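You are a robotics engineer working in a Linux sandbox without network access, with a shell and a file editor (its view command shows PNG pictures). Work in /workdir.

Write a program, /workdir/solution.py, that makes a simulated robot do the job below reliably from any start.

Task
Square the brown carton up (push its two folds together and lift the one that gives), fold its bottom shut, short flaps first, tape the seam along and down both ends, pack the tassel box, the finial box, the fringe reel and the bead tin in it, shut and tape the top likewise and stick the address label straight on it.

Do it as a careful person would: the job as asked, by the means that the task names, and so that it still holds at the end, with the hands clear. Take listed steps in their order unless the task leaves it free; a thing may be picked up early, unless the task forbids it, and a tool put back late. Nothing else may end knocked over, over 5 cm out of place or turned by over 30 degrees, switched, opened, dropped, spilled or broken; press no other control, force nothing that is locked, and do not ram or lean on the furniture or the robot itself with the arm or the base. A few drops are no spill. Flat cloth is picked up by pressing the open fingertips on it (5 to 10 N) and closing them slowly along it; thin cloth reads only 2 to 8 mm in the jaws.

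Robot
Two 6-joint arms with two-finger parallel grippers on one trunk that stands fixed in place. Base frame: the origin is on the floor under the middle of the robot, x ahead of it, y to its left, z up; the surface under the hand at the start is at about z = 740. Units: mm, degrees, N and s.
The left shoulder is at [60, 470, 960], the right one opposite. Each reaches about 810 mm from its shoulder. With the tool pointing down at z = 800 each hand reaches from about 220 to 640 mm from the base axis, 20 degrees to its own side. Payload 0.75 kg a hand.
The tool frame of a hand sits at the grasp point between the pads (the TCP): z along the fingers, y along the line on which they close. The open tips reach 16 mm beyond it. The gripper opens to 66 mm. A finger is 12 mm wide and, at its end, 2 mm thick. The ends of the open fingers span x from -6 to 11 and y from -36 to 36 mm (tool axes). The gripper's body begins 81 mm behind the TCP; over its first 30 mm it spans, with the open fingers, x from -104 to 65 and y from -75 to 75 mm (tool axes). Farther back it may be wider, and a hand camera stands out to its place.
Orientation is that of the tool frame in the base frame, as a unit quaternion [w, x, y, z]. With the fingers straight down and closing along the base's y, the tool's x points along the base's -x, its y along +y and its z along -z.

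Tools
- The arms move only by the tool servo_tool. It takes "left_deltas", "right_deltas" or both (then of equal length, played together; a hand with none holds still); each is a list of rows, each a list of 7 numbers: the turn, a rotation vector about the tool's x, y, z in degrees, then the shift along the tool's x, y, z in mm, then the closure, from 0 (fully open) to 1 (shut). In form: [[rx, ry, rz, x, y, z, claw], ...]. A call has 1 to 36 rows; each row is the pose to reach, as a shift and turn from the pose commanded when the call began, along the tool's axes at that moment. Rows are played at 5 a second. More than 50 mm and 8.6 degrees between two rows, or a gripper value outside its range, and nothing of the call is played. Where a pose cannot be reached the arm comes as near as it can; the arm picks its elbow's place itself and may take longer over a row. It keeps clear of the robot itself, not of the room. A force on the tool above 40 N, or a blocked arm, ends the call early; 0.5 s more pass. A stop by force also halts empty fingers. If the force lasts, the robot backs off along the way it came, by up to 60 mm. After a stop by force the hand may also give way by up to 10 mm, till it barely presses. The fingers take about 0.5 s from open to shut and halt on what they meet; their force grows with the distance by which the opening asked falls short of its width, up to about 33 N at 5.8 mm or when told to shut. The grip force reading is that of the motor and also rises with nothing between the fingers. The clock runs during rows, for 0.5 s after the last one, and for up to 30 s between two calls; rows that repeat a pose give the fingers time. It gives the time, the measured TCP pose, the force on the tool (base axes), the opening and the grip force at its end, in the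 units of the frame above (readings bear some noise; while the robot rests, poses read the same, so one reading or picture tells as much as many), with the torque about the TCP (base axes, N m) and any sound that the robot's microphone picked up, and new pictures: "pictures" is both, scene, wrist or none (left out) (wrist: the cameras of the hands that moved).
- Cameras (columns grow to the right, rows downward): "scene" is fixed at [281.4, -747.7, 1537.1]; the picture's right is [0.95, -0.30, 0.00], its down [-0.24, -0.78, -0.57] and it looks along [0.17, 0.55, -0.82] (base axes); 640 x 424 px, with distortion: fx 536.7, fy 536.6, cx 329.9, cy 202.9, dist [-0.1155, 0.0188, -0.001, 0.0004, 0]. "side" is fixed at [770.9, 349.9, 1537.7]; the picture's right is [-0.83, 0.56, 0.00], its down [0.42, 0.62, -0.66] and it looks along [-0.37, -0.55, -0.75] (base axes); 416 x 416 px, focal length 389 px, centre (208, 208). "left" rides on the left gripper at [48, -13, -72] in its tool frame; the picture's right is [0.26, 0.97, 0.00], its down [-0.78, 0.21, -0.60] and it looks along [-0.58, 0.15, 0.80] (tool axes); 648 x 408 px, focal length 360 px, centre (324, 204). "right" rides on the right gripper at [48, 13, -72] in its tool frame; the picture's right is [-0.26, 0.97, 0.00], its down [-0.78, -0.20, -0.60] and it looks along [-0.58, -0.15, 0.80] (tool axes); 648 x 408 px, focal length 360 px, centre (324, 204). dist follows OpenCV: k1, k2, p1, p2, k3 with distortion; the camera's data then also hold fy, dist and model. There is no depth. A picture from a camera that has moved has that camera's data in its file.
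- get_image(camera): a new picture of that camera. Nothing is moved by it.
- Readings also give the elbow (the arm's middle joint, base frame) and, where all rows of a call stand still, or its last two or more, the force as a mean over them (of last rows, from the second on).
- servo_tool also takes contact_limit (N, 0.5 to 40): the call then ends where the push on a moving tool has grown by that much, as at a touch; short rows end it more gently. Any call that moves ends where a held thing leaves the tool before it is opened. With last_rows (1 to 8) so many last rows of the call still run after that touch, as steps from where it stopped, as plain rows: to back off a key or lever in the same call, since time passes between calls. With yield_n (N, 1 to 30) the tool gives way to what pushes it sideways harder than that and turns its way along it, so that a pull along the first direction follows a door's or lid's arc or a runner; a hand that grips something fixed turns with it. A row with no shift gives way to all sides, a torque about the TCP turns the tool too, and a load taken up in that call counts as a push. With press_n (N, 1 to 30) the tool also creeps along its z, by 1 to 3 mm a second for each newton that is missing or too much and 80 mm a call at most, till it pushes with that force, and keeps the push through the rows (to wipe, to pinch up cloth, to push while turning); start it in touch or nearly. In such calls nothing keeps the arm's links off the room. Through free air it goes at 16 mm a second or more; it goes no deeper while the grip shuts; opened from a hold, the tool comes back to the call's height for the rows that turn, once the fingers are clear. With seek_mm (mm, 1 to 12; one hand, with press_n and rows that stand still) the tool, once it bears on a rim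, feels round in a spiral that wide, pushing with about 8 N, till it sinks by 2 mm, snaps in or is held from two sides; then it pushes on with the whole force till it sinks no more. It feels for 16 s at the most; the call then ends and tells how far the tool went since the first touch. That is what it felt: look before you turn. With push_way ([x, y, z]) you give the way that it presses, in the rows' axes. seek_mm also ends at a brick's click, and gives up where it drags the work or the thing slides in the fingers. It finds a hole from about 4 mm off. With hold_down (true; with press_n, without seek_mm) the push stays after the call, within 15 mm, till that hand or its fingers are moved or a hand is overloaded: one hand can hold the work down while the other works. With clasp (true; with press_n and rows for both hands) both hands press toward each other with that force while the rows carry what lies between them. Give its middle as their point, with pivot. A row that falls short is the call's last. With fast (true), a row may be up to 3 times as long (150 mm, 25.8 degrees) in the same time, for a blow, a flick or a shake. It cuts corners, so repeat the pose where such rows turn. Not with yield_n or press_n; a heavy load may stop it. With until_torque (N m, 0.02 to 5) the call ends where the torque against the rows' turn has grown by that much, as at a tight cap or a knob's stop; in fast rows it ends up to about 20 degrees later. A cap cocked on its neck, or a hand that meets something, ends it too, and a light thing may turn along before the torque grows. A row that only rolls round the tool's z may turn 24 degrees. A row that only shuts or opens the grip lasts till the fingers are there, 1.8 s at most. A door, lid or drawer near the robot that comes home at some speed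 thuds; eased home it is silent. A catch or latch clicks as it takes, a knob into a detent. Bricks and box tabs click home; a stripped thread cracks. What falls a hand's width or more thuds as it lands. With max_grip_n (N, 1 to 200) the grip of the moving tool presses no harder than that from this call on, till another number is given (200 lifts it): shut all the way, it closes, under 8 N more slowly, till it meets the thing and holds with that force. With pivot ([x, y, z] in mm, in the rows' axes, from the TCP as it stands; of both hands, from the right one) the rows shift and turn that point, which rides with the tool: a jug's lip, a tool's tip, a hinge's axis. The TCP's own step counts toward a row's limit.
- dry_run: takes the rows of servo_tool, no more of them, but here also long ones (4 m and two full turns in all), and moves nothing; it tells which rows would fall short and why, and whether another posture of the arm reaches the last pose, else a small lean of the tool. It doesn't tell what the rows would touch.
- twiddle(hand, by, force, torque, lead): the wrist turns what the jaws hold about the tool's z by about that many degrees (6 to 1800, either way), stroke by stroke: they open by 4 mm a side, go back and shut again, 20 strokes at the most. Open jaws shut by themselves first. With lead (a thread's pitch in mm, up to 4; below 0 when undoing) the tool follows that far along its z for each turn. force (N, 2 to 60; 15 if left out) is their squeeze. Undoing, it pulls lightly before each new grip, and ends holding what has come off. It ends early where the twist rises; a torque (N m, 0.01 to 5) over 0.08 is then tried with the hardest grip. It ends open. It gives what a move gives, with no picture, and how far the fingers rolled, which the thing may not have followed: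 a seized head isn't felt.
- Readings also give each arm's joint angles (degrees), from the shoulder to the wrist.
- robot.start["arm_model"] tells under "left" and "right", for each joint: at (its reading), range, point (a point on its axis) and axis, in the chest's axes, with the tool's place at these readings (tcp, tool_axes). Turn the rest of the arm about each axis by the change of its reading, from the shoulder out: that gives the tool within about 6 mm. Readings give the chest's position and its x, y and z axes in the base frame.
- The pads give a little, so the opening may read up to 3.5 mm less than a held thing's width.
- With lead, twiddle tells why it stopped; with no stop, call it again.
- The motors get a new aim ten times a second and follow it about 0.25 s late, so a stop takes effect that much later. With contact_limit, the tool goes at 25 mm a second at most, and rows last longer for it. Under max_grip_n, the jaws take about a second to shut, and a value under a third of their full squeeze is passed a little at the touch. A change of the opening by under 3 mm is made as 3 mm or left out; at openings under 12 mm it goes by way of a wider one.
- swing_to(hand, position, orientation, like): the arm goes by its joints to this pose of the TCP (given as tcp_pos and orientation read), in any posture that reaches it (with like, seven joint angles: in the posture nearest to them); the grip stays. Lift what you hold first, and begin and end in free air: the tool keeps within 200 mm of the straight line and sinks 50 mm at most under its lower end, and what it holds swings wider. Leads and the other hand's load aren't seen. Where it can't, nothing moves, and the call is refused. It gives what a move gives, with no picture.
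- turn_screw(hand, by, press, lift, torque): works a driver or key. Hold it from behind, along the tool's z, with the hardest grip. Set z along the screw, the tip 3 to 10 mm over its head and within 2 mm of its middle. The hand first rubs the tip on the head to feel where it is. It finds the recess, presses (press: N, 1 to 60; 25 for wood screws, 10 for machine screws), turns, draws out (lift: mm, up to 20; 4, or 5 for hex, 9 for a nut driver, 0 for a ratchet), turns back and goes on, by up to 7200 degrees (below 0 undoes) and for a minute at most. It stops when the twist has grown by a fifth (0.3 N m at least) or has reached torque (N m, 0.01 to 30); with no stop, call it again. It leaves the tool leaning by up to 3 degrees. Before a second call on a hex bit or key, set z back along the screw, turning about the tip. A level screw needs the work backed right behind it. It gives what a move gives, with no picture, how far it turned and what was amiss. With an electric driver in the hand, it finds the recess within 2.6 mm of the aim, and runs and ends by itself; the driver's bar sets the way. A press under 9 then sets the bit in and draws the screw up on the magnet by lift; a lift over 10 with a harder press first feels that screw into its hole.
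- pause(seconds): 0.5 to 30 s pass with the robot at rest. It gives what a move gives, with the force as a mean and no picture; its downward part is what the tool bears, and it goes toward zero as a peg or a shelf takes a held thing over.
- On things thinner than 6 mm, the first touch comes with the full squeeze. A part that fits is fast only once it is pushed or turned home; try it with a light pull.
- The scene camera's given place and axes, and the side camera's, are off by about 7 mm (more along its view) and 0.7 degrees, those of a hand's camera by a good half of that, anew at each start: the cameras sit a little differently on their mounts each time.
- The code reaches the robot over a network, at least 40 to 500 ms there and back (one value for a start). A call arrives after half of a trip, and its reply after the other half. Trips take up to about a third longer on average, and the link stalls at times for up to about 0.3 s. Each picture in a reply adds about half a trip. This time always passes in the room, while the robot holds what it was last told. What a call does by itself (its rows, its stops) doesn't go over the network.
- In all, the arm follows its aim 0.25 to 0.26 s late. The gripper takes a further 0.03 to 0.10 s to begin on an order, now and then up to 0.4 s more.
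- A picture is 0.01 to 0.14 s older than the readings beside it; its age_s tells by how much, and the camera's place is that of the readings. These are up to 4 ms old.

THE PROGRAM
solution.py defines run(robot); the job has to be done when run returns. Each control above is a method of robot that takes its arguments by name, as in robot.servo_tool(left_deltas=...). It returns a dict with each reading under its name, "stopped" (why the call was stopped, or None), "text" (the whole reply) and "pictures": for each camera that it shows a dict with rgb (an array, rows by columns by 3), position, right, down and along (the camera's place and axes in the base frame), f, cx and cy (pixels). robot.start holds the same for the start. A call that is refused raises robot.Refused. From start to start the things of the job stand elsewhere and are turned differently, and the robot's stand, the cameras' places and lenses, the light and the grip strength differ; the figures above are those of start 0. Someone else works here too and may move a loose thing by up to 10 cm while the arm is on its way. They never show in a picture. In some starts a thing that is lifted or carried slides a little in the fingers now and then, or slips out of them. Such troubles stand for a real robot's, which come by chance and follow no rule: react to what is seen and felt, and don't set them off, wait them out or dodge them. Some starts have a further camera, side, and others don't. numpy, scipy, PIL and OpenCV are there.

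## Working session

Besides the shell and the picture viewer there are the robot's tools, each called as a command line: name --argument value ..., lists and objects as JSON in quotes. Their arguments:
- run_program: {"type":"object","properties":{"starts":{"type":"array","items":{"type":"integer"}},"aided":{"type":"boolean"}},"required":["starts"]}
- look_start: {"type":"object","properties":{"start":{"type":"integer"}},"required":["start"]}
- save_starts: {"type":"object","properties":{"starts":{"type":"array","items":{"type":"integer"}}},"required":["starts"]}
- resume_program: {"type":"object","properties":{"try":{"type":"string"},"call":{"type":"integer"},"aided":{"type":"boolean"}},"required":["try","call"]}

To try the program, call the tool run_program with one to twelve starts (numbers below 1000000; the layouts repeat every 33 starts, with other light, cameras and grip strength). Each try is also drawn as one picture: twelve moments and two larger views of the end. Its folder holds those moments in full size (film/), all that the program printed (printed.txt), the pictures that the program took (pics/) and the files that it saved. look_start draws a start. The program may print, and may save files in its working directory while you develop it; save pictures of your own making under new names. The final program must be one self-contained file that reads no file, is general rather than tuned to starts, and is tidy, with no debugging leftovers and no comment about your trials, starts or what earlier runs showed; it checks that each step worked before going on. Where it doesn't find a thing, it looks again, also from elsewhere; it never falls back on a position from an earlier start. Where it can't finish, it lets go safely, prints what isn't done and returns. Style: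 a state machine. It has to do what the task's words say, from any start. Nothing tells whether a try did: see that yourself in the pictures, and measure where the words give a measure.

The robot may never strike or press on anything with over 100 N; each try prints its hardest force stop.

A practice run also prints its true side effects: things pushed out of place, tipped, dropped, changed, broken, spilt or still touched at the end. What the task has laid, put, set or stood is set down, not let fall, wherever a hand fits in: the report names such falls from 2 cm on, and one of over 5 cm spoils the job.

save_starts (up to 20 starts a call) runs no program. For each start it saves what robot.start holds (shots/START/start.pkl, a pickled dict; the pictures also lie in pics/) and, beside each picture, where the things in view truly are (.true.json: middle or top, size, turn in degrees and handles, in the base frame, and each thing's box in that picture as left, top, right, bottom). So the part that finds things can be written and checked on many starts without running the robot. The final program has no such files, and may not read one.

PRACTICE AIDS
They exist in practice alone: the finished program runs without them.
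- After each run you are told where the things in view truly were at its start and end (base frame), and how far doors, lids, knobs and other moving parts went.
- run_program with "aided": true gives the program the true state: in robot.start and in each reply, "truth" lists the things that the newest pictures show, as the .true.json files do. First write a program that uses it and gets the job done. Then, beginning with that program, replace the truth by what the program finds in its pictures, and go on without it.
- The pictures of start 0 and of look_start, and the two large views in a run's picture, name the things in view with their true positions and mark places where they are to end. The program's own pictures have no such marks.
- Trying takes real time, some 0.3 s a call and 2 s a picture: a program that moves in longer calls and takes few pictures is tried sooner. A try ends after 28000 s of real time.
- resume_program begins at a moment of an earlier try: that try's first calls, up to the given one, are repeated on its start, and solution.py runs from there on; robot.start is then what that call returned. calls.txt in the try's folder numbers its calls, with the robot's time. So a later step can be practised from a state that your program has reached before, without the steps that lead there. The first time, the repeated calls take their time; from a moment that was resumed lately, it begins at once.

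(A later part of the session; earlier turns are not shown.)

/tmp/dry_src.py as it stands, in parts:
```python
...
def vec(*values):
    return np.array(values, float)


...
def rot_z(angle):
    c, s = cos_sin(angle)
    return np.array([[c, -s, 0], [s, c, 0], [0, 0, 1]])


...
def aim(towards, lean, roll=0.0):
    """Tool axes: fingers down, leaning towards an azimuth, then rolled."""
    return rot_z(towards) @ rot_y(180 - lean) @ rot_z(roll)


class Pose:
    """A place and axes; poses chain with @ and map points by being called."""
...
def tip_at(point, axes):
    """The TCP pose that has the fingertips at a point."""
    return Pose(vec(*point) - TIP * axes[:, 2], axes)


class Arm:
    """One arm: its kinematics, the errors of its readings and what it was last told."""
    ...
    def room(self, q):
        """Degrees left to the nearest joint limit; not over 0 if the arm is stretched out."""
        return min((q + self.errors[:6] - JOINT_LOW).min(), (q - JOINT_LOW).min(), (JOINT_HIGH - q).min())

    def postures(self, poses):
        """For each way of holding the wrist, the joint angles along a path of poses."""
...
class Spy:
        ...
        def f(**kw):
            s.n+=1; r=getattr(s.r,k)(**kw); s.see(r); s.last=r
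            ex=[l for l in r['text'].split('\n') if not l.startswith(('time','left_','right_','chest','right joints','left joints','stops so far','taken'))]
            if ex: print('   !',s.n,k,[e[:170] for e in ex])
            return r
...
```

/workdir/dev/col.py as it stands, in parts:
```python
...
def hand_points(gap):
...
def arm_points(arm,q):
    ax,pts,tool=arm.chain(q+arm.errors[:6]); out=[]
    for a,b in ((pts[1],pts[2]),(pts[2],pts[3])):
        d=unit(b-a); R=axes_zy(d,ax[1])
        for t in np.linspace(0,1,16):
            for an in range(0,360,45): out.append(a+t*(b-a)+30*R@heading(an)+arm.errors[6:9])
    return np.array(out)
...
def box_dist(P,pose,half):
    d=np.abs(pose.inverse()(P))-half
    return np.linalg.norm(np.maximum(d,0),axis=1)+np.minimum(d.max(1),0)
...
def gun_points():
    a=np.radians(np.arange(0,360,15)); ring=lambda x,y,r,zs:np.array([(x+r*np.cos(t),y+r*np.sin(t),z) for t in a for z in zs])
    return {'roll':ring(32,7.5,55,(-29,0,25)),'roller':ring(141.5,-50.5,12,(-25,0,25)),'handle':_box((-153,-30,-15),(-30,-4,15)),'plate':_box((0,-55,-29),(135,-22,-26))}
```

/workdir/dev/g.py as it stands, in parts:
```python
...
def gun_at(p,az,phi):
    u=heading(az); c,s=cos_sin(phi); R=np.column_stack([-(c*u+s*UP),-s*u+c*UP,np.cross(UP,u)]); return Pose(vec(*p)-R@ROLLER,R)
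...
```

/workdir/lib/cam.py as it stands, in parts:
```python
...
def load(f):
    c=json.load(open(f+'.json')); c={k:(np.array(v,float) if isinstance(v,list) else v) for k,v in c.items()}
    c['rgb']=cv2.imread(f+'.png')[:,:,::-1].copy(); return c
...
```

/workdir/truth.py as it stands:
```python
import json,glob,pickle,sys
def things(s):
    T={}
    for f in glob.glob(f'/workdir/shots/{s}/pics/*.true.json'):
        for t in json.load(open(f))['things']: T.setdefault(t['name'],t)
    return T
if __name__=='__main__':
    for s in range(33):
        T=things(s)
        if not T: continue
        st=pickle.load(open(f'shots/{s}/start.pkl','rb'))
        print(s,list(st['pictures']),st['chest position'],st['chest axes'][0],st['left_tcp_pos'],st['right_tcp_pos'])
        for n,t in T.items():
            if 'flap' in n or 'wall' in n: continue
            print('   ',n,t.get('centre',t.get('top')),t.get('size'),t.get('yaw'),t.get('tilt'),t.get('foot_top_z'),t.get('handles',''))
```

View /workdir/v/a.png

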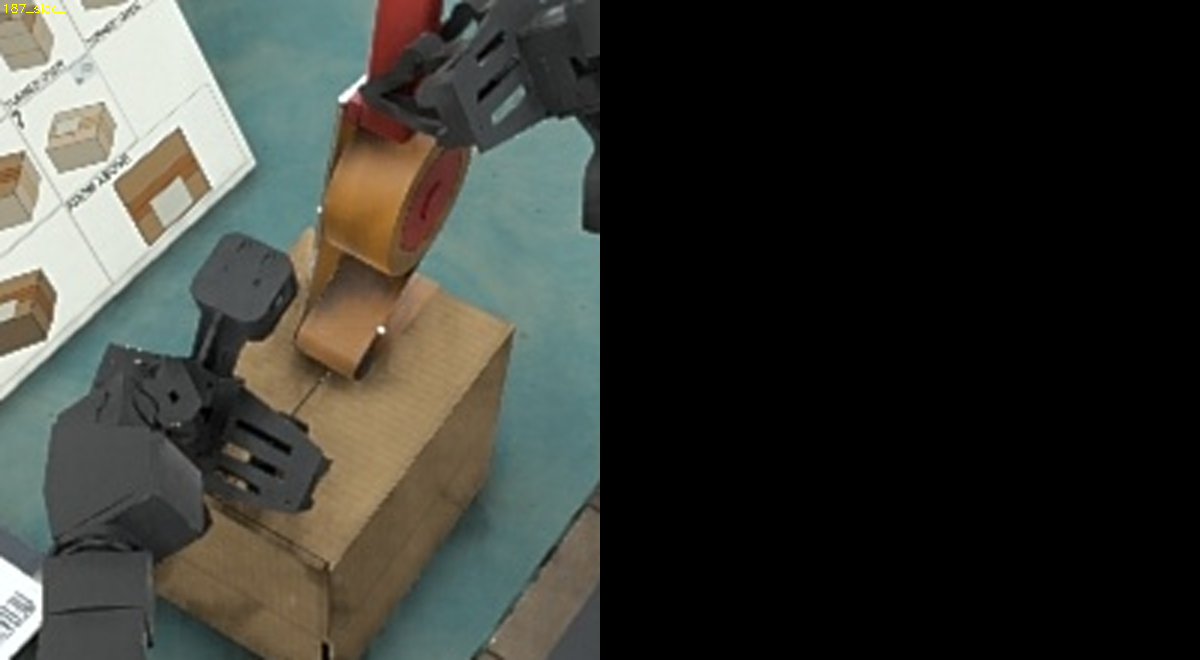

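```bash
cd /workdir
cat > /tmp/h.py <<'EOF'
import glob
src=''.join(open(f).read()+'\n' for f in sorted(glob.glob('/workdir/src/[1-8]*.py'))+['/workdir/dev/dev.py','/workdir/dev/col.py','/workdir/dev/g.py'])
exec(compile(src,'/tmp/h_src.py','exec'))
L,R=Arm('left'),Arm('right')
EOF
cat > /tmp/m1.py <<'EOF'
exec(open('/tmp/h.py').read())
GP=np.vstack(list(gun_points().values())); HP=np.vstack(list(hand_points(22).values()))
plat=(Pose((0,0,783)),vec(215,700,50))
def ev(C,az,top,phie,roll,lean=36):
    grip=tip_at((-42,-17,-11),aim(0,lean,roll)); S=Pose((*C,top),rot_z(az))
    path=[(-160,-55,95),(-136,0,95),(-100,12,80),(0,12,60),(110,12,phie+15),(136,0,phie),(136,-35,phie),(136,-70,phie),(136,-70,60)]
    Gs=[gun_at(S((x,0,z)),az,p) for x,z,p in path]; P=[G@grip for G in Gs]
    best=max(R.postures(P),key=lambda t:min(R.room(q) for q in t)); room=min(R.room(q) for q in best)
    j5=min(abs(best[:,4])) if (best[:,4]>0).all() or (best[:,4]<0).all() else 0
    cl=min(min(box_dist(np.vstack([G(GP),p(HP),arm_points(R,q)[128:]]),*plat).min(), np.vstack([G(GP),p(HP)])[:,2].min()-740) for G,p,q in zip(Gs,P,best))
    return room,j5,cl
for top in (929,852):
  for phie in (0,20,40):
    print('top',top,'phi_end',phie)
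    for C in ((400,-300),(400,-200),(400,-100),(450,-200),(450,-100)):
        print('  ',C,' | '.join('%d: '%az+' '.join('%3.0f/%2.0f/%3.0f'%ev(C,az,top,phie,ro) for ro in (0,)) for az in (90,105,120,135,150,165,180)))
EOF
python3 /tmp/m1.py
```

```text
top 929 phi_end 0
   (400, -300) 90: -70/29/ 30 | 105: -71/36/-14 | 120: -70/38/-16 | 135: -66/33/-16 | 150:  14/ 0/-16 | 165:   8/ 0/-16 | 180:  -2/ 0/-16
   (400, -200) 90: -14/26/ 30 | 105: -63/24/-14 | 120: -66/33/-16 | 135: -65/37/-16 | 150: -67/27/-16 | 165:  24/ 0/-16 | 180:   0/ 0/-16
   (400, -100) 90: -13/38/ 30 | 105: -14/20/-14 | 120: -55/24/-16 | 135: -59/33/-16 | 150: -58/32/-16 | 165: -71/23/-16 | 180:   0/ 0/-16
   (450, -200) 90: -14/22/ 49 | 105: -59/24/ 30 | 120: -62/33/-16 | 135: -61/35/-16 | 150: -70/23/-16 | 165:   0/ 0/-16 | 180:   0/ 0/-16
   (450, -100) 90: -13/33/ 49 | 105: -14/20/ 30 | 120: -51/27/-16 | 135: -54/36/-16 | 150: -55/28/-16 | 165:   0/ 0/-16 | 180:   0/ 0/-16
top 929 phi_end 20
   (400, -300) 90: -70/29/ 99 | 105: -71/36/ 65 | 120: -70/38/ 63 | 135: -70/33/ 63 | 150: -78/29/ 50 | 165:   8/ 0/ 41 | 180:  -0/ 0/ 37
   (400, -200) 90:  -6/26/ 99 | 105: -63/24/ 65 | 120: -66/33/ 63 | 135: -65/37/ 63 | 150: -70/27/ 50 | 165:  33/ 0/ 41 | 180:   0/ 0/ 37
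   (400, -100) 90:  -6/38/ 99 | 105:  -6/20/ 65 | 120: -55/24/ 63 | 135: -59/33/ 63 | 150: -58/32/ 50 | 165: -72/23/ 41 | 180:   0/ 0/ 37
   (450, -200) 90:  -6/22/107 | 105: -59/24/ 78 | 120: -62/33/ 63 | 135: -61/35/ 63 | 150: -71/23/ 63 | 165:   0/ 0/ 59 | 180:   0/ 0/ 54
   (450, -100) 90:  -6/33/107 | 105:  -6/20/ 78 | 120: -51/27/ 63 | 135: -54/36/ 63 | 150: -59/28/ 63 | 165: -75/16/ 59 | 180:   0/ 0/ 54
top 929 phi_end 40
   (400, -300) 90: -70/29/107 | 105: -71/36/107 | 120: -70/38/ 92 | 135: -70/33/ 67 | 150: -71/29/ 50 | 165: -60/23/ 42 | 180:   9/ 0/ 43
   (400, -200) 90:   0/26/107 | 105: -63/24/107 | 120: -66/33/ 92 | 135: -65/37/ 67 | 150: -69/27/ 50 | 165: -69/21/ 42 | 180: -102/ 0/ 43
   (400, -100) 90:   0/38/107 | 105:   0/20/107 | 120: -55/24/ 92 | 135: -59/33/ 67 | 150: -61/32/ 50 | 165: -68/23/ 42 | 180: -145/ 0/ 43
   (450, -200) 90:   0/22/107 | 105: -59/24/107 | 120: -62/33/107 | 135: -62/35/107 | 150: -68/23/ 97 | 165: -71/11/ 88 | 180: -76/ 0/ 79
   (450, -100) 90:   0/33/107 | 105:   0/20/107 | 120: -51/27/107 | 135: -54/36/107 | 150: -60/28/ 97 | 165: -69/16/ 88 | 180:   0/ 0/ 79
top 852 phi_end 0
   (400, -300) 90: -81/17/-19 | 105: -84/21/-48 | 120:   9/ 0/-50 | 135:  18/ 0/-50 | 150:  22/ 0/-50 | 165:  14/ 0/-50 | 180:  -2/ 0/-50
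   (400, -200) 90: -20/11/-15 | 105: -74/13/-48 | 120: -79/18/-50 | 135:   9/ 0/-50 | 150:  16/ 0/-50 | 165:  22/ 0/-50 | 180:  10/ 0/-50
   (400, -100) 90: -19/30/ -6 | 105: -19/ 7/-48 | 120: -67/14/-50 | 135: -73/19/-50 | 150:  10/ 0/-50 | 165:  19/ 0/-50 | 180:   0/ 0/-50
   (450, -200) 90: -20/ 8/ -3 | 105: -70/13/-48 | 120: -76/18/-48 | 135:   9/ 0/-50 | 150: -89/ 8/-50 | 165:  22/ 0/-50 | 180:   0/ 0/-50
   (450, -100) 90: -18/25/ -1 | 105: -19/ 5/-48 | 120: -62/17/-48 | 135: -70/22/-50 | 150: -78/17/-50 | 165:  14/ 0/-50 | 180:  -8/ 0/-50
top 852 phi_end 20
   (400, -300) 90: -81/17/ 26 | 105: -80/21/ -8 | 120:  28/ 0/-14 | 135:  27/ 0/-14 | 150:  24/ 0/-14 | 165:  14/ 0/-23 | 180:  -0/ 0/-27
   (400, -200) 90: -12/11/ 26 | 105: -74/13/ -8 | 120: -79/18/-14 | 135:  27/ 0/-14 | 150:  29/ 0/-14 | 165:  28/ 0/-23 | 180:  12/ 0/-27
   (400, -100) 90: -12/30/ 26 | 105: -12/ 7/ -8 | 120: -67/14/-14 | 135: -73/19/-14 | 150:  28/ 0/-14 | 165:  30/ 0/-23 | 180:   0/ 0/-27
   (450, -200) 90: -12/ 8/ 30 | 105: -70/13/ 19 | 120: -76/18/-14 | 135:  28/ 0/-14 | 150: -89/ 8/-14 | 165:  22/ 0/-14 | 180:   0/ 0/-14
   (450, -100) 90: -12/25/ 30 | 105: -12/ 5/ 19 | 120: -62/17/-14 | 135: -70/22/-14 | 150: -78/17/-14 | 165:  14/ 0/-14 | 180:  -8/ 0/-14
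top 852 phi_end 40
   (400, -300) 90: -71/17/ 30 | 105: -75/21/ 30 | 120:  32/ 0/ 30 | 135:  37/ 0/ 25 | 150:  24/ 0/ 11 | 165: -95/ 5/ -1 | 180:  -4/ 0/ -7
   (400, -200) 90:  -5/11/ 30 | 105: -73/13/ 30 | 120: -77/18/ 30 | 135:  36/ 0/ 25 | 150:  42/ 0/ 11 | 165:  28/ 0/ -1 | 180:   9/ 0/ -7
   (400, -100) 90:  -5/30/ 30 | 105:  -5/ 7/ 30 | 120: -67/14/ 30 | 135: -73/19/ 25 | 150:  45/ 0/ 11 | 165: -91/ 8/ -1 | 180:   0/ 0/ -7
   (450, -200) 90:  -5/ 8/ 30 | 105: -70/13/ 30 | 120: -76/18/ 30 | 135:  42/ 0/ 30 | 150: -89/ 8/ 30 | 165:  22/ 0/ 28 | 180: -31/ 0/ 20
   (450, -100) 90:  -5/25/ 30 | 105:  -5/ 5/ 30 | 120: -62/17/ 30 | 135: -70/22/ 30 | 150: -78/17/ 30 | 165:  14/ 0/ 28 | 180:  -8/ 0/ 20
```

```bash
cd /workdir; cat > /tmp/m2.py <<'EOF'
exec(open('/tmp/h.py').read())
def tr(C,az,top,roll,lean=36,phie=40):
    grip=tip_at((-42,-17,-11),aim(0,lean,roll)); S=Pose((*C,top),rot_z(az))
    path=[(-150,-55,90),(-136,0,90),(-100,12,75),(0,12,60),(110,12,phie+10),(136,0,phie),(136,-70,phie),(136,-70,60)]
    P=[gun_at(S((x,0,z)),az,p)@grip for x,z,p in path]
    t=R.postures(P)[0]; print(C,az,top,lean,' '.join('(%.0f %.0f %.0f|%.0f %.0f %.0f)'%tuple(q) for q in t[[0,1,3,5,6,7]]))
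for top in (929,852):
  for az in (90,120,150,180): tr((400,-150),az,top,0)
for lean in (0,15,25,45):
  for az in (120,150): tr((400,-150),az,929,0,lean)
EOF
python3 /tmp/m2.py; python3 -c "
import pickle;s=pickle.load(open('/workdir/shots/18/start.pkl','rb'));print([j['range'] for j in s['arm_model']['right']['joints']] if 'joints' in s['arm_model']['right'] else s['arm_model']['right'])"
```

```text
(400, -150) 90 929 36 (38 -24 128|-50 40 -113) (40 -24 118|-44 49 -121) (68 25 61|-59 90 -130) (75 63 11|-71 109 -155) (75 69 11|-70 107 -150) (73 62 11|-61 101 -139)
(400, -150) 120 929 36 (15 -9 115|30 24 143) (18 -12 107|18 33 157) (69 3 93|-58 60 223) (88 42 47|-68 88 211) (88 43 57|-69 83 223) (82 24 78|-62 68 236)
(400, -150) 150 929 36 (12 14 86|51 51 108) (13 11 80|46 56 118) (58 -14 111|-34 29 185) (98 3 107|-75 62 226) (98 9 114|-82 59 240) (84 -5 118|-70 40 235)
(400, -150) 180 929 36 (17 44 37|51 82 107) (17 44 25|51 89 117) (36 -17 115|49 39 84) (94 -37 143|-73 32 209) (94 -29 153|-103 32 243) (64 -32 142|-153 -12 294)
(400, -150) 90 852 36 (38 -17 139|-71 31 -87) (40 -21 130|-56 39 -104) (68 26 75|-60 83 -117) (75 69 11|-70 107 -150) (75 75 11|-68 105 -144) (73 69 11|-60 98 -133)
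(400, -150) 120 852 36 (15 -3 124|65 13 107) (18 -8 118|31 19 143) (69 6 104|-66 54 238) (88 43 58|-69 83 224) (88 48 63|-70 79 233) (82 29 86|-67 63 249)
(400, -150) 150 852 36 (12 18 95|62 43 93) (13 13 92|54 47 104) (58 -10 123|119 -18 33) (98 10 115|97 -59 62) (98 18 118|89 -58 76) (84 3 126|91 -37 80)
(400, -150) 180 852 36 (17 43 53|54 73 95) (17 38 51|53 77 101) (36 -13 126|68 31 61) (94 -28 154|74 -32 67) (94 -10 160|47 -44 101) (64 -22 152|-31 -11 172)
(400, -150) 120 929 0 (13 -3 137|-24 -46 -163) (16 -11 132|-26 -34 -158) (64 -4 123|54 -44 -255) (85 23 94|72 -60 -288) (85 31 98|67 -63 -276) (81 20 108|63 -60 -254)
(400, -150) 150 929 0 (7 18 106|-67 -60 -130) (9 11 104|-71 -56 -122) (44 -13 133|-31 -34 -184) (86 -4 133|38 -46 -258) (86 8 138|31 -59 -247) (75 -1 140|19 -51 -223)
(400, -150) 120 929 15 (13 -9 130|-48 -22 -138) (16 -15 124|-76 -14 -108) (68 -4 113|-91 44 -107) (88 28 79|-87 67 -126) (88 33 85|-91 67 -115) (82 19 98|-92 58 -96)
(400, -150) 150 929 15 (8 14 100|-89 -49 -109) (9 9 97|-97 -49 -97) (50 -17 126|-19 -7 -192) (93 -4 125|73 -47 -287) (93 6 130|61 -53 -269) (80 -6 133|53 -35 -252)
(400, -150) 120 929 25 (14 -10 123|79 15 95) (17 -14 116|41 18 134) (69 -1 104|-72 50 236) (88 33 66|-76 76 223) (88 37 73|-79 73 234) (82 21 90|-76 61 250)
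(400, -150) 150 929 25 (10 13 94|72 47 89) (11 9 90|64 50 101) (54 -17 120|140 -11 10) (96 -1 117|91 -53 58) (96 6 123|80 -54 75) (83 -7 127|83 -33 80)
(400, -150) 120 929 45 (16 -6 107|16 36 157) (19 -8 98|11 46 164) (68 7 83|-49 70 215) (87 58 11|-66 103 194) (87 52 38|-63 94 212) (81 28 67|-52 77 227)
(400, -150) 150 929 45 (14 16 78|37 57 121) (15 14 70|34 65 129) (61 -10 103|-33 43 184) (98 7 98|-66 70 218) (98 12 106|-71 66 231) (85 -2 110|-55 48 222)
{'at': [44.36, 22.2, 0.0, 76.03, 0.06, 83.15, 44.04], 'range': [[-175.0, 175.0], [-104.0, 70.0], [0.0, 0.0], [2.0, 178.0], [-175.0, 175.0], [-105.0, 126.0], [-175.0, 175.0]], 'point': [[60.0, -470.0, -48.1], [60.0, -470.0, 0.0], [60.0, -470.0, 0.0], [180.5, -352.2, 255.3], [322.0, -213.8, 226.6], [392.8, -144.6, 212.3], [390.9, -146.3, 107.6]], 'axis': [[0.0, 0.0, 1.0], [-0.6991, 0.715, 0.0], [0.0, 0.0, 0.0], [-0.6991, 0.715, 0.0], [0.7076, 0.6919, -0.1432], [-0.699, 0.7151, 0.001], [-0.018, -0.0162, -0.9997]], 'slides': [False, False, False, False, False, False, False], 'tcp': [389.2, -147.9, 12.6], 'tool_axes': [[-0.9998, -0.0045, 0.0173], [-0.0048, 0.9999, -0.0161], [-0.0172, -0.0162, -0.9997]]}
```

```bash
cd /workdir; sed -i 's/for ro in (0,)/for ro in (180,)/; s/for phie in (0,20,40)/for phie in (25,40)/; s/(90,105,120,135,150,165,180)/(100,110,120,130,140,150,165)/; s/(400,-300),(400,-200),(400,-100),(450,-200),(450,-100)/(400,-250),(400,-200),(400,-150),(400,-100),(440,-200),(440,-150)/' /tmp/m1.py; python3 /tmp/m1.py
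```

```text
top 929 phi_end 25
   (400, -250) 100:   0/28/ 91 | 110:  23/35/ 83 | 120:  34/34/ 83 | 130:  43/38/ 74 | 140:  48/32/ 60 | 150:  42/26/ 50 | 165:  21/ 0/ 42
   (400, -200) 100:  -3/22/ 91 | 110:   0/28/ 83 | 120:  24/33/ 83 | 130:  36/34/ 74 | 140:  46/35/ 60 | 150:  50/27/ 50 | 165:  27/ 0/ 42
   (400, -150) 100:  -4/21/ 91 | 110:  -3/22/ 83 | 120:  10/29/ 83 | 130:  27/33/ 74 | 140:  38/37/ 60 | 150:  49/29/ 50 | 165:  35/23/ 42
   (400, -100) 100:  -4/24/ 91 | 110:  -4/19/ 83 | 120:  -3/24/ 83 | 130:  14/33/ 74 | 140:  30/35/ 60 | 150:  42/32/ 50 | 165:  31/23/ 42
   (440, -200) 100:  -3/21/107 | 110:   0/28/ 87 | 120:  24/33/ 83 | 130:  36/35/ 83 | 140:  47/31/ 81 | 150:  43/24/ 74 | 165:  18/ 0/ 63
   (440, -150) 100:  -4/19/107 | 110:  -3/23/ 87 | 120:  10/31/ 83 | 130:  27/34/ 83 | 140:  39/34/ 81 | 150:  42/26/ 74 | 165:   6/ 0/ 63
top 929 phi_end 40
   (400, -250) 100:  25/28/107 | 110:  37/35/107 | 120:  45/34/ 92 | 130:  51/38/ 74 | 140:  51/32/ 60 | 150:  42/26/ 50 | 165:  26/21/ 42
   (400, -200) 100:   0/22/107 | 110:  26/28/107 | 120:  38/33/ 92 | 130:  48/34/ 74 | 140:  57/35/ 60 | 150:  50/27/ 50 | 165:  34/21/ 42
   (400, -150) 100:   0/21/107 | 110:   0/22/107 | 120:  27/29/ 92 | 130:  40/33/ 74 | 140:  51/37/ 60 | 150:  50/29/ 50 | 165:  35/23/ 42
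   (400, -100) 100:   0/24/107 | 110:   0/19/107 | 120:   0/24/ 92 | 130:  29/33/ 74 | 140:  42/35/ 60 | 150:  48/32/ 50 | 165:  31/23/ 42
   (440, -200) 100:   0/21/107 | 110:  24/28/107 | 120:  37/33/107 | 130:  48/35/107 | 140:  52/31/ 99 | 150:  43/24/ 88 | 165:  19/13/ 79
   (440, -150) 100:   0/19/107 | 110:   0/23/107 | 120:  26/31/107 | 130:  39/34/107 | 140:  51/34/ 99 | 150:  42/26/ 88 | 165:   6/15/ 79
top 852 phi_end 25
   (400, -250) 100:  -2/17/ 22 | 110:  15/21/  6 | 120:  25/19/  6 | 130:  34/ 0/  6 | 140:  41/ 0/ -2 | 150:  33/10/ -8 | 165:  20/ 0/-16
   (400, -200) 100: -10/ 7/ 22 | 110:   0/18/  6 | 120:  17/18/  6 | 130:  27/20/  6 | 140:  36/ 0/ -2 | 150:  42/ 0/ -8 | 165:  28/ 0/-16
   (400, -150) 100: -10/ 5/ 22 | 110: -10/10/  6 | 120:   4/21/  6 | 130:  19/18/  6 | 140:  29/ 0/ -2 | 150:  38/ 0/ -8 | 165:  33/ 0/-16
   (400, -100) 100: -10/14/ 22 | 110: -10/ 4/  6 | 120: -10/14/  6 | 130:   8/19/  6 | 140:  22/21/ -2 | 150:  32/ 0/ -8 | 165:  30/ 0/-16
   (440, -200) 100: -10/ 7/ 30 | 110:  -2/19/ 13 | 120:  16/18/  6 | 130:  27/22/  6 | 140:  36/ 0/  6 | 150:  40/ 9/  6 | 165:  25/ 0/ -3
   (440, -150) 100: -10/ 4/ 30 | 110: -10/11/ 13 | 120:   3/20/  6 | 130:  19/20/  6 | 140:  30/26/  6 | 150:  39/13/  6 | 165:  23/ 0/ -3
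top 852 phi_end 40
   (400, -250) 100:  20/17/ 30 | 110:  30/21/ 30 | 120:  39/19/ 30 | 130:  37/ 0/ 30 | 140:  43/ 0/ 18 | 150:  33/10/ 11 | 165:  18/ 0/ -1
   (400, -200) 100:   0/ 7/ 30 | 110:  21/18/ 30 | 120:  31/18/ 30 | 130:  41/20/ 30 | 140:  41/ 0/ 18 | 150:  42/ 0/ 11 | 165:  28/ 0/ -1
   (400, -150) 100:  -5/ 5/ 30 | 110:   0/10/ 30 | 120:  22/21/ 30 | 130:  33/18/ 30 | 140:  39/ 0/ 18 | 150:  43/ 0/ 11 | 165:  33/ 0/ -1
   (400, -100) 100:  -5/14/ 30 | 110:  -5/ 4/ 30 | 120:   5/14/ 30 | 130:  24/19/ 30 | 140:  35/21/ 18 | 150:  36/ 0/ 11 | 165:  30/ 8/ -1
   (440, -200) 100:  -4/ 7/ 30 | 110:  19/19/ 30 | 120:  31/18/ 30 | 130:  41/22/ 30 | 140:  42/ 0/ 30 | 150:  40/ 9/ 30 | 165:  25/ 0/ 23
   (440, -150) 100:  -5/ 4/ 30 | 110:  -4/11/ 30 | 120:  21/20/ 30 | 130:  33/20/ 30 | 140:  43/26/ 30 | 150:  39/13/ 30 | 165:  23/ 0/ 23
```

```bash
cd /workdir; python3 - <<'EOF'
from truth import *
import numpy as np
for s in range(23):
    T=things(s); f=lambda n:(lambda t:'%4.0f %4.0f %4.0f'%(*t['centre'][:2],t['yaw']) if t else '      -       ')(T.get(n))
    lf=[n for n in T if 'leaf' in n or 'card' in n or 'sheet' in n or 'instr' in n]
    print('%2d'%s,'F',f('brown carton'),'| feed',f('label feeder'),'| ta',f('tassel box'),'fi',f('finial box'),'re',f('fringe reel')[:9],'be',f('bead tin')[:9],'|',[ (T[n]['centre'][:2],T[n]['yaw']) for n in lf])
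print(things(0).keys())
EOF
```

```text
 0 F  435 -215  -90 | feed  566   30  -90 | ta  320  -10   -2 fi  403   46   93 re  416  -36 be  416  168 | []
 1 F  485 -115  -90 | feed       -        | ta  329   63  105 fi  423  146 -171 re  537   74 be  382  258 | []
 2 F       -        | feed  534   74 -111 | ta  284    7   96 fi  383   15 -130 re  376  284 be  343  122 | []
 3 F  386 -198  -74 | feed  550  103  -82 | ta  387  140   95 fi  305    8 -101 re  281  139 be  426   30 | []
 4 F  484 -269  -79 | feed       -        | ta  321 -124   -1 fi  307   62   97 re  505  170 be  411   60 | []
 5 F  485 -165  -90 | feed       -        | ta  337    8   41 fi  376  153 -154 re  458   59 be  528  212 | []
 6 F  409 -126  -73 | feed       -        | ta  350   70 -109 fi  370  190 -118 re  504   56 be  479  147 | [([752.0, -176.0], -96.0)]
 7 F  461 -154  -98 | feed       -        | ta  345   42  170 fi  318  248   74 re  439   51 be  434  249 | []
 8 F       -        | feed  616   80  -90 | ta  447  123  -85 fi  339  137  140 re  474   19 be  457  229 | []
 9 F  554 -282  -81 | feed       -        | ta  414  -39  142 fi  413  156 -126 re  323  133 be  548   14 | []
10 F  485 -165  -90 | feed  616   80  -90 | ta  346    2 -172 fi  375  125    3 re  489   -3 be  409  202 | []
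11 F  362 -247  -94 | feed       -        | ta  318   35  -85 fi  367  208  102 re  466  -31 be  419  108 | []
12 F  435 -215  -90 | feed       -        | ta  320  -10   -2 fi  325   75    3 re  303  159 be  405  177 | []
13 F  443 -169  -89 | feed       -        | ta  393  243  -72 fi  361   32  -76 re  445    4 be  447  101 | []
14 F  402 -228  -81 | feed       -        | ta  303  -23  -83 fi  299   90 -127 re  419  -32 be  392  109 | []
15 F       -        | feed  599   35  -83 | ta  286   13   88 fi  379   65   19 re  445  -21 be  445  197 | []
16 F  361 -197  -76 | feed       -        | ta  317    7   57 fi  318  140  -17 re  426   39 be  419  237 | []
17 F  425 -108  -88 | feed       -        | ta  306   80  -57 fi  469  182  -80 re  482   82 be  311  283 | []
18 F  435 -115  -90 | feed  566  130  -90 | ta  305  103  164 fi  437  223 -154 re  431   52 be  343  252 | []
19 F  414 -144  -70 | feed  593  124 -107 | ta  308  151   73 fi  297  273   95 re  405  111 be  456  207 | []
20 F  394 -109  -94 | feed       -        | ta  310  131   99 fi  355  305   37 re  401  105 be  222  140 | []
21 F  438  -93  -85 | feed  624  225  -76 | ta  400  104  -61 fi  382  303  -83 re  528  102 be  487  220 | []
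22 F  488 -203  -90 | feed       -        | ta  344  185  -87 fi  306  -26 -134 re  427  154 be  440  -11 | []
dict_keys(['brown carton', 'tassel box', 'brown carton inside', 'finial box', 'fringe reel', 'bead tin', 'address label', 'label feeder', 'brown carton left bottom flap', 'brown carton front bottom flap', 'brown carton left wall', 'brown carton back bottom flap', 'brown carton back wall', 'brown carton left top flap', 'brown carton front top flap', 'brown carton right bottom flap'])
```

```bash
cd /workdir
for r in 007 015 023 024 025 027 029 030 032; do echo "== $r"; awk '/^def run\(robot\)/{p=1} p' runs/${r}_start18/solution.py | grep -v '^$' | cut -c1-260; done
```

```text
== 007
def run(robot):
    d=Dev(robot,cal=18); r=d.r; L,R=r.left,r.right
    clear(d,[('tassel box',(300,360)),('fringe reel',(410,370))])
    d.save('cleared')
    c=vec(*d.T['brown carton']['centre']); X=c[0]-8; yl=c[1]+120; yh=c[1]-120
    RL=aim(-90,30); RR=aim(90,40)
    def both(l,rr,**k): r.move({'left':Way(tip_at(l,RL),**k),'right':Way(tip_at(rr,RR))},speed=60)
    r.move({'left':Way(L.joints_for(tip_at((X,yl+15,860),RL))),'right':Way(R.joints_for(tip_at((X,yh-185,860),RR)))})
    for z in (770,755,750,747,744):
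        both((X,yl+15,z),(X,yh-185,z)); d.show(tag=str(z))
    both((X,yl+15,748),(X,yh-185,748)); d.save()
    both((X,yl+1,748),(X,yh-163,748)); d.show(); d.pic('right','side',tag='push')
    for th0,th1 in ((2,12),(12,30),(30,60),(60,90),(90,110)):
        r.go(R,*[tip_at((X,yh-160*np.cos(np.radians(t))+3,743+160*np.sin(np.radians(t))),RR) for t in np.linspace(th0,th1,8)[1:]]); d.show(); d.pic('side',tag=str(th1)); d.save()
    r.go(R,R.aimed.shifted(vec(0,-200,30)),speed=75); d.pic('scene','side',tag='off')
    d.spy.pause(seconds=10); d.pic('side',tag='later')
== 015
def run(robot):
    d=Dev(robot,state=(14,99)); r=d.r; L,R=r.left,r.right
    r.go(R,Way(R.aimed.shifted(vec(0,15,-18)),push=(0,0,-10))); d.show(['right']); d.pic('side',tag='135')
    for i in range(4):
        r.go(R,Way(R.aimed.shifted(vec(0,-20,14)))); d.show(['right']); d.pic('side',tag='back')
    r.go(R,R.aimed.shifted(vec(0,-40,50)),speed=75); d.pic('side',tag='off'); d.save()
    d.spy.pause(seconds=20); d.pic('side',tag='later')
== 023
def run(robot):
    d=Dev(robot,state=(15,111)); r=d.r; L,R=r.left,r.right
    K=lying(Pose((361,-154,0),rot_z(-1)),74); d.mem.update(K=K,th=74)
    up=both(K.shifted(vec(0,0,170)),20,20,out=50)
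    r.move({h:Way(r.arms[h].joints_for(up[h].pose),gap=66) for h in HANDS},both(K,20,20,out=25)); d.pic('side',tag='ready'); d.save()
    r.move(both(K,20,20),both(K,20,20,push=5),speed=40); d.show(); d.pic('side',tag='clasp'); d.mem['held']=1
    K1=K.shifted(vec(20,70,95))
    r.move(both(K1,20,20,push=5),speed=80); d.show(); d.pic('side',tag='lift'); d.save()
    def Kt(t): return Pose(K1.p+t*vec(15,0,0),rot_y(90*t)@K.R)
    r.move(*[both(Kt(t),20-20*t,20-20*t,push=5) for t in np.linspace(0,1,7)[1:]],spin=30); d.show(); d.pic('side','scene',tag='turned'); d.save()
    K2=Pose((*Kt(1).p[:2],TABLE+136),Kt(1).R)
    r.move(both(K2,0,0,push=5),speed=40); d.show(); d.pic('side',tag='down'); d.mem.update(K=K2,held=0)
    r.move(both(K2,0,0,out=30),speed=40); d.pic('side','scene',tag='off'); d.save()
== 024
def run(robot):
    d=Dev(robot,state=(23,113)); r=d.r; L,R=r.left,r.right
    K=lying(Pose((361,-154,0),rot_z(-1)),74); d.mem.update(K=K,th=74)
    o=dict(dy=12,beta=15,flip=1)
    r.move(both(K.shifted(vec(0,0,30)),20,20,out=35),two(K,out=30,**o)); d.pic('side',tag='ready'); d.save()
    r.move(two(K,**o),two(K,push=14,**o),speed=40); d.show(); d.pic('side',tag='clasp'); d.mem['held']=1
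    K1=K.shifted(vec(20,70,95))
    r.move(two(K1,push=14,**o),speed=80); d.show(); d.pic('side',tag='lift'); d.save()
    def Kt(t): return Pose(K1.p+t*vec(15,0,0),rot_y(90*t)@K.R)
    r.move(*[two(Kt(t),push=14,**o) for t in np.linspace(0,1,7)[1:]],spin=30); d.show(); d.pic('side','scene',tag='turned'); d.save()
    K2=Pose((*Kt(1).p[:2],TABLE+136),Kt(1).R)
    r.move(two(K2,push=14,**o),speed=40); d.show(); d.pic('side',tag='down'); d.mem.update(K=K2,held=0,th=90)
    r.move(two(K2,out=30,**o),speed=40); d.pic('side','scene',tag='off'); d.save()
== 025
def run(robot):
    d=Dev(robot,state=(24,127)); r=d.r; L,R=r.left,r.right
    S=Pose((401,-106,927),rot_z(90)); d.mem.update(K=Pose((401,-106,876),d.mem['K'].R),S=S)
    def sh(a,**k): return {'left':fold_tip(S,180,a,**k),'right':fold_tip(S,0,a,**k)}
    r.move(sh(0,off=40),sh(0,off=8)); d.pic('side',tag='ready'); d.save(); d.mem['held']=1
    a0=0
    for a1 in (45,90,125):
        r.move(*[sh(a,off=3) for a in np.linspace(a0,a1,int((a1-a0)/15)+1)],speed=50); d.show(); d.pic('side',tag=f'at{a1}')
        r.move(*[sh(a,off=3) for a in np.linspace(a1,0,int(a1/15)+1)],sh(0,off=10),speed=80); d.pic('side',tag=f'off{a1}'); d.save()
== 027
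def run(robot):
    d=Dev(robot,state=(25,141)); r=d.r; L,R=r.left,r.right
    S=Pose((393,-105,927),rot_z(94)); d.mem.update(K=Pose((393,-105,876),rot_z(4)@d.mem['K'].R),S=S,held=0,fl={'lb':170,'rb':170})
    def one(az,a):
        return fold_tip(S,az,a,r=50,lean=np.interp(a,(60,90,170),(35,30,0)),off=np.interp(a,(60,170),(3,6)),push=np.interp(a,(55,110,170),(0,7,11)),gap=20)
    def sh(a): return {'left':fold_tip(S,180,min(a,100),r=50,lean=45,off=3,gap=20,push=np.interp(a,(50,100),(0,7))),'right':one(0,a)}
    r.move(sh(30))
    for aa in ((45,60,75,90,105,120,135),(150,165)):
        r.move(*[sh(a) for a in aa],speed=50,spin=20); d.show(); d.pic('side',tag=f'at{aa[-1]}')
    r.move(*[sh(a) for a in range(150,29,-15)],speed=80); d.pic('side',tag='off'); d.save()
== 029
def run(robot):
    d=Dev(robot,state=(27,148)); r=d.r; L,R=r.left,r.right
    S=Pose((398,-108,927),rot_z(93)); d.mem.update(K=Pose((398,-108,876),rot_z(-1)@d.mem['K'].R),S=S,held=0,fl={'lb':62,'rb':88})
    def one(az,a):
        return fold_tip(S,az,a,r=50,lean=np.interp(a,(60,90,170),(35,30,2)),off=np.interp(a,(60,170),(3,6)),push=np.interp(a,(55,110,170),(0,4,7)),gap=20)
    def sh(a): return {'right':fold_tip(S,0,min(a,110),r=50,lean=45,off=3,gap=20,push=np.interp(a,(80,110),(0,4))),'left':one(180,a)}
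    r.go(L,Way(L.aimed.shifted(vec(0,80,80)))); r.swing(L,L.joints_for(one(180,30).pose.shifted(vec(0,80,120)))); d.mem['held']=1
    r.move(sh(30)); r.move(*[sh(a) for a in range(45,166,15)],sh(170),speed=50,spin=20); d.show(); d.pic('side',tag='deep')
    r.move(*[sh(a) for a in range(150,29,-15)],speed=80); d.pic('side',tag='off'); d.save(); d.mem.update(held=0,fl={'lb':88,'rb':88})
    def lf(a,**k): return long_tip(S,1,a,45,aim(180,35),shift=33,gap=66,r=52,**k)
    def rf(a,**k): return long_tip(S,-1,a,0,aim(25,45),gap=0,**k)
    r.move({h:Way(r.arms[h].aimed.shifted(80*UP)) for h in HANDS},{'left':up(lf(0,off=15),65),'right':up(rf(0,off=15),55)},{'left':lf(0,off=15),'right':rf(0,off=15)}); d.save(); d.mem['held']=1
    for aa in ((0,10,20,30,45),(60,75,90,105,115)):
        r.move(*[{'left':lf(np.clip(a-25,a/2,90) if a<115 else 90,push=min(a/12,7)),'right':rf(min(a,90),off=3,push=min(a/10,7))} for a in aa],speed=40); d.show(); d.pic('side',tag=f'at{aa[-1]}')
    r.go(L,lf(90,push=16)); r.go(R,Way(R.aimed.shifted(vec(0,-60,80)))); d.show(); d.pic('side',tag='held'); d.save()
    G=Pose((459,-533,769),rot_z(5)); grip=tip_at((-39,-17,-12),aim(0,12)); d.mem['grip']=grip
    r.go(R,Way(R.joints_for((G@grip).shifted(100*UP)),gap=66),Way(G@grip)); r.set_gap(R,0,rows=5); R.load=(4.5,grip.inverse()((10,0,0))); d.show(['right'])
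    r.go(R,(G@grip).shifted(vec(0,0,300)))
    P=gun_at(S((-165,0,-30)),93,90)@grip
    q=R.joints_for(P.shifted(vec(0,0,100)),vec(51,-13,138,75,-49,126))
    r.go(R,Way(q),Way(P)); d.show(); d.pic('side','scene',tag='gun'); d.save()
== 030
def run(robot):
    d=Dev(robot,state=(29,155)); r=d.r; L,R=r.left,r.right
    S=Pose((400,-96,927),rot_z(94)); d.mem.update(K=Pose((400,-96,876),rot_z(1)@d.mem['K'].R),S=S,held=0,fl={'lb':88,'rb':88})
    def lf(a,**k): return long_tip(S,1,a,0,aim(205,55),gap=0,r=65,**k)
    def rf(a,**k): return long_tip(S,-1,a,0,aim(25,55),gap=0,r=65,**k)
    r.move({h:Way(r.arms[h].aimed.shifted(80*UP)) for h in HANDS},{'left':up(lf(0,off=25),55),'right':up(rf(0,off=25),55)},{'left':lf(0,off=15),'right':rf(0,off=15)}); d.mem['held']=1
    for aa in ((0,10,20,30),(45,60),(75,90)):
        r.move(*[{'left':lf(a,off=4,push=min(a*.45,9)),'right':rf(a,off=4,push=min(a*.45,9))} for a in aa],speed=40); frc(d); d.pic('side',tag=f'at{aa[-1]}')
    d.save()
    def st(h,gap,push=0): return Way(S@tip_at((50,0,h+7),aim(180,40)),gap=gap,push=-push*UP)
    r.go(L,lf(70,off=4,push=5),lf(45,off=4),lf(30,off=4),st(70,66),speed=80); d.pic('side',tag='free'); d.save()
    r.go(L,st(45,66),st(20,50,5),st(0,34,10),speed=50); frc(d); d.pic('side',tag='both')
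    r.move({'left':st(0,34,22),'right':rf(90,off=4),'rows':4}); r.go(R,Way(R.aimed.shifted(vec(0,-60,80)))); frc(d); d.pic('side',tag='held'); d.save()
    G=Pose((459,-533,769),rot_z(5)); grip=tip_at((-39,-17,-12),aim(0,12)); d.mem['grip']=grip
    r.go(R,Way(R.joints_for((G@grip).shifted(100*UP)),gap=66),Way(G@grip)); r.set_gap(R,0,rows=5); R.load=(4.5,grip.inverse()((10,0,0)))
    r.go(R,(G@grip).shifted(vec(0,0,300)))
    P=gun_at(S((-165,0,-30)),93,90)@grip
    q=R.joints_for(P.shifted(vec(0,0,100)),vec(51,-13,138,75,-49,126))
    r.go(R,Way(q),Way(P)); d.pic('side','scene',tag='gun'); d.save()
== 032
def run(robot):
    d=Dev(robot,state=(30,169)); r=d.r; L,R=r.left,r.right; R.point=vec(0,0,TIP); L.point=vec(0,0,TIP)
    S=d.mem['S']=Pose((398,-104.5,929),rot_z(93)); d.mem.update(held=0,fl=dict(lb=90,rb=90,fb=90,bb=90))
    G=Pose((459,-533,769),rot_z(5)); grip=tip_at((-42,-17,-11),aim(0,36)); d.mem['grip']=grip
    r.go(R,Way(R.joints_for((G@grip).shifted(100*UP)),gap=66),Way(G@grip)); r.set_gap(R,0,rows=5); R.load=(4.5,grip.inverse()((10,0,0))); R.point=grip.inverse()(ROLLER)
    if hasattr(d,'dry'): R.carry={k:grip.inverse()(v) for k,v in gun_points().items()}
    r.go(R,(G@grip).shifted(vec(0,0,300)))
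    def w(x,z,phi,n=0,f=0,t=0):
        c,s=cos_sin(n); return Way(gun_at(S((x,0,z)),93,phi)@grip,push=S.R@(f*vec(c,0,-s)+t*vec(s,0,c)))
    q=R.joints_for(w(-165,50,95).pose,vec(51,-13,138,75,-49,126))
    r.go(R,Way(q),w(-160,-55,95)); d.show(['right']); gun_report(d,'ready',('side',)); d.save()
    r.go(R,w(-136,-55,95),w(-135,-55,95,0,4),speed=30); gun_report(d,'touch',('side',)); d.save()
    r.go(R,w(-135,-25,95,0,4,4),w(-135,0,95,0,4,4),speed=30); gun_report(d,'up',('side',)); d.save()
    r.go(R,w(-132,8,100,45,4,4),w(-123,12,105,90,8,4),w(-90,12,105,90,8,4),speed=30); gun_report(d,'over',('side',)); d.save()
    r.go(R,w(-30,12,105,90,8,4),speed=30); gun_report(d,'along',('side','left')); d.show(['right']); d.save()
```

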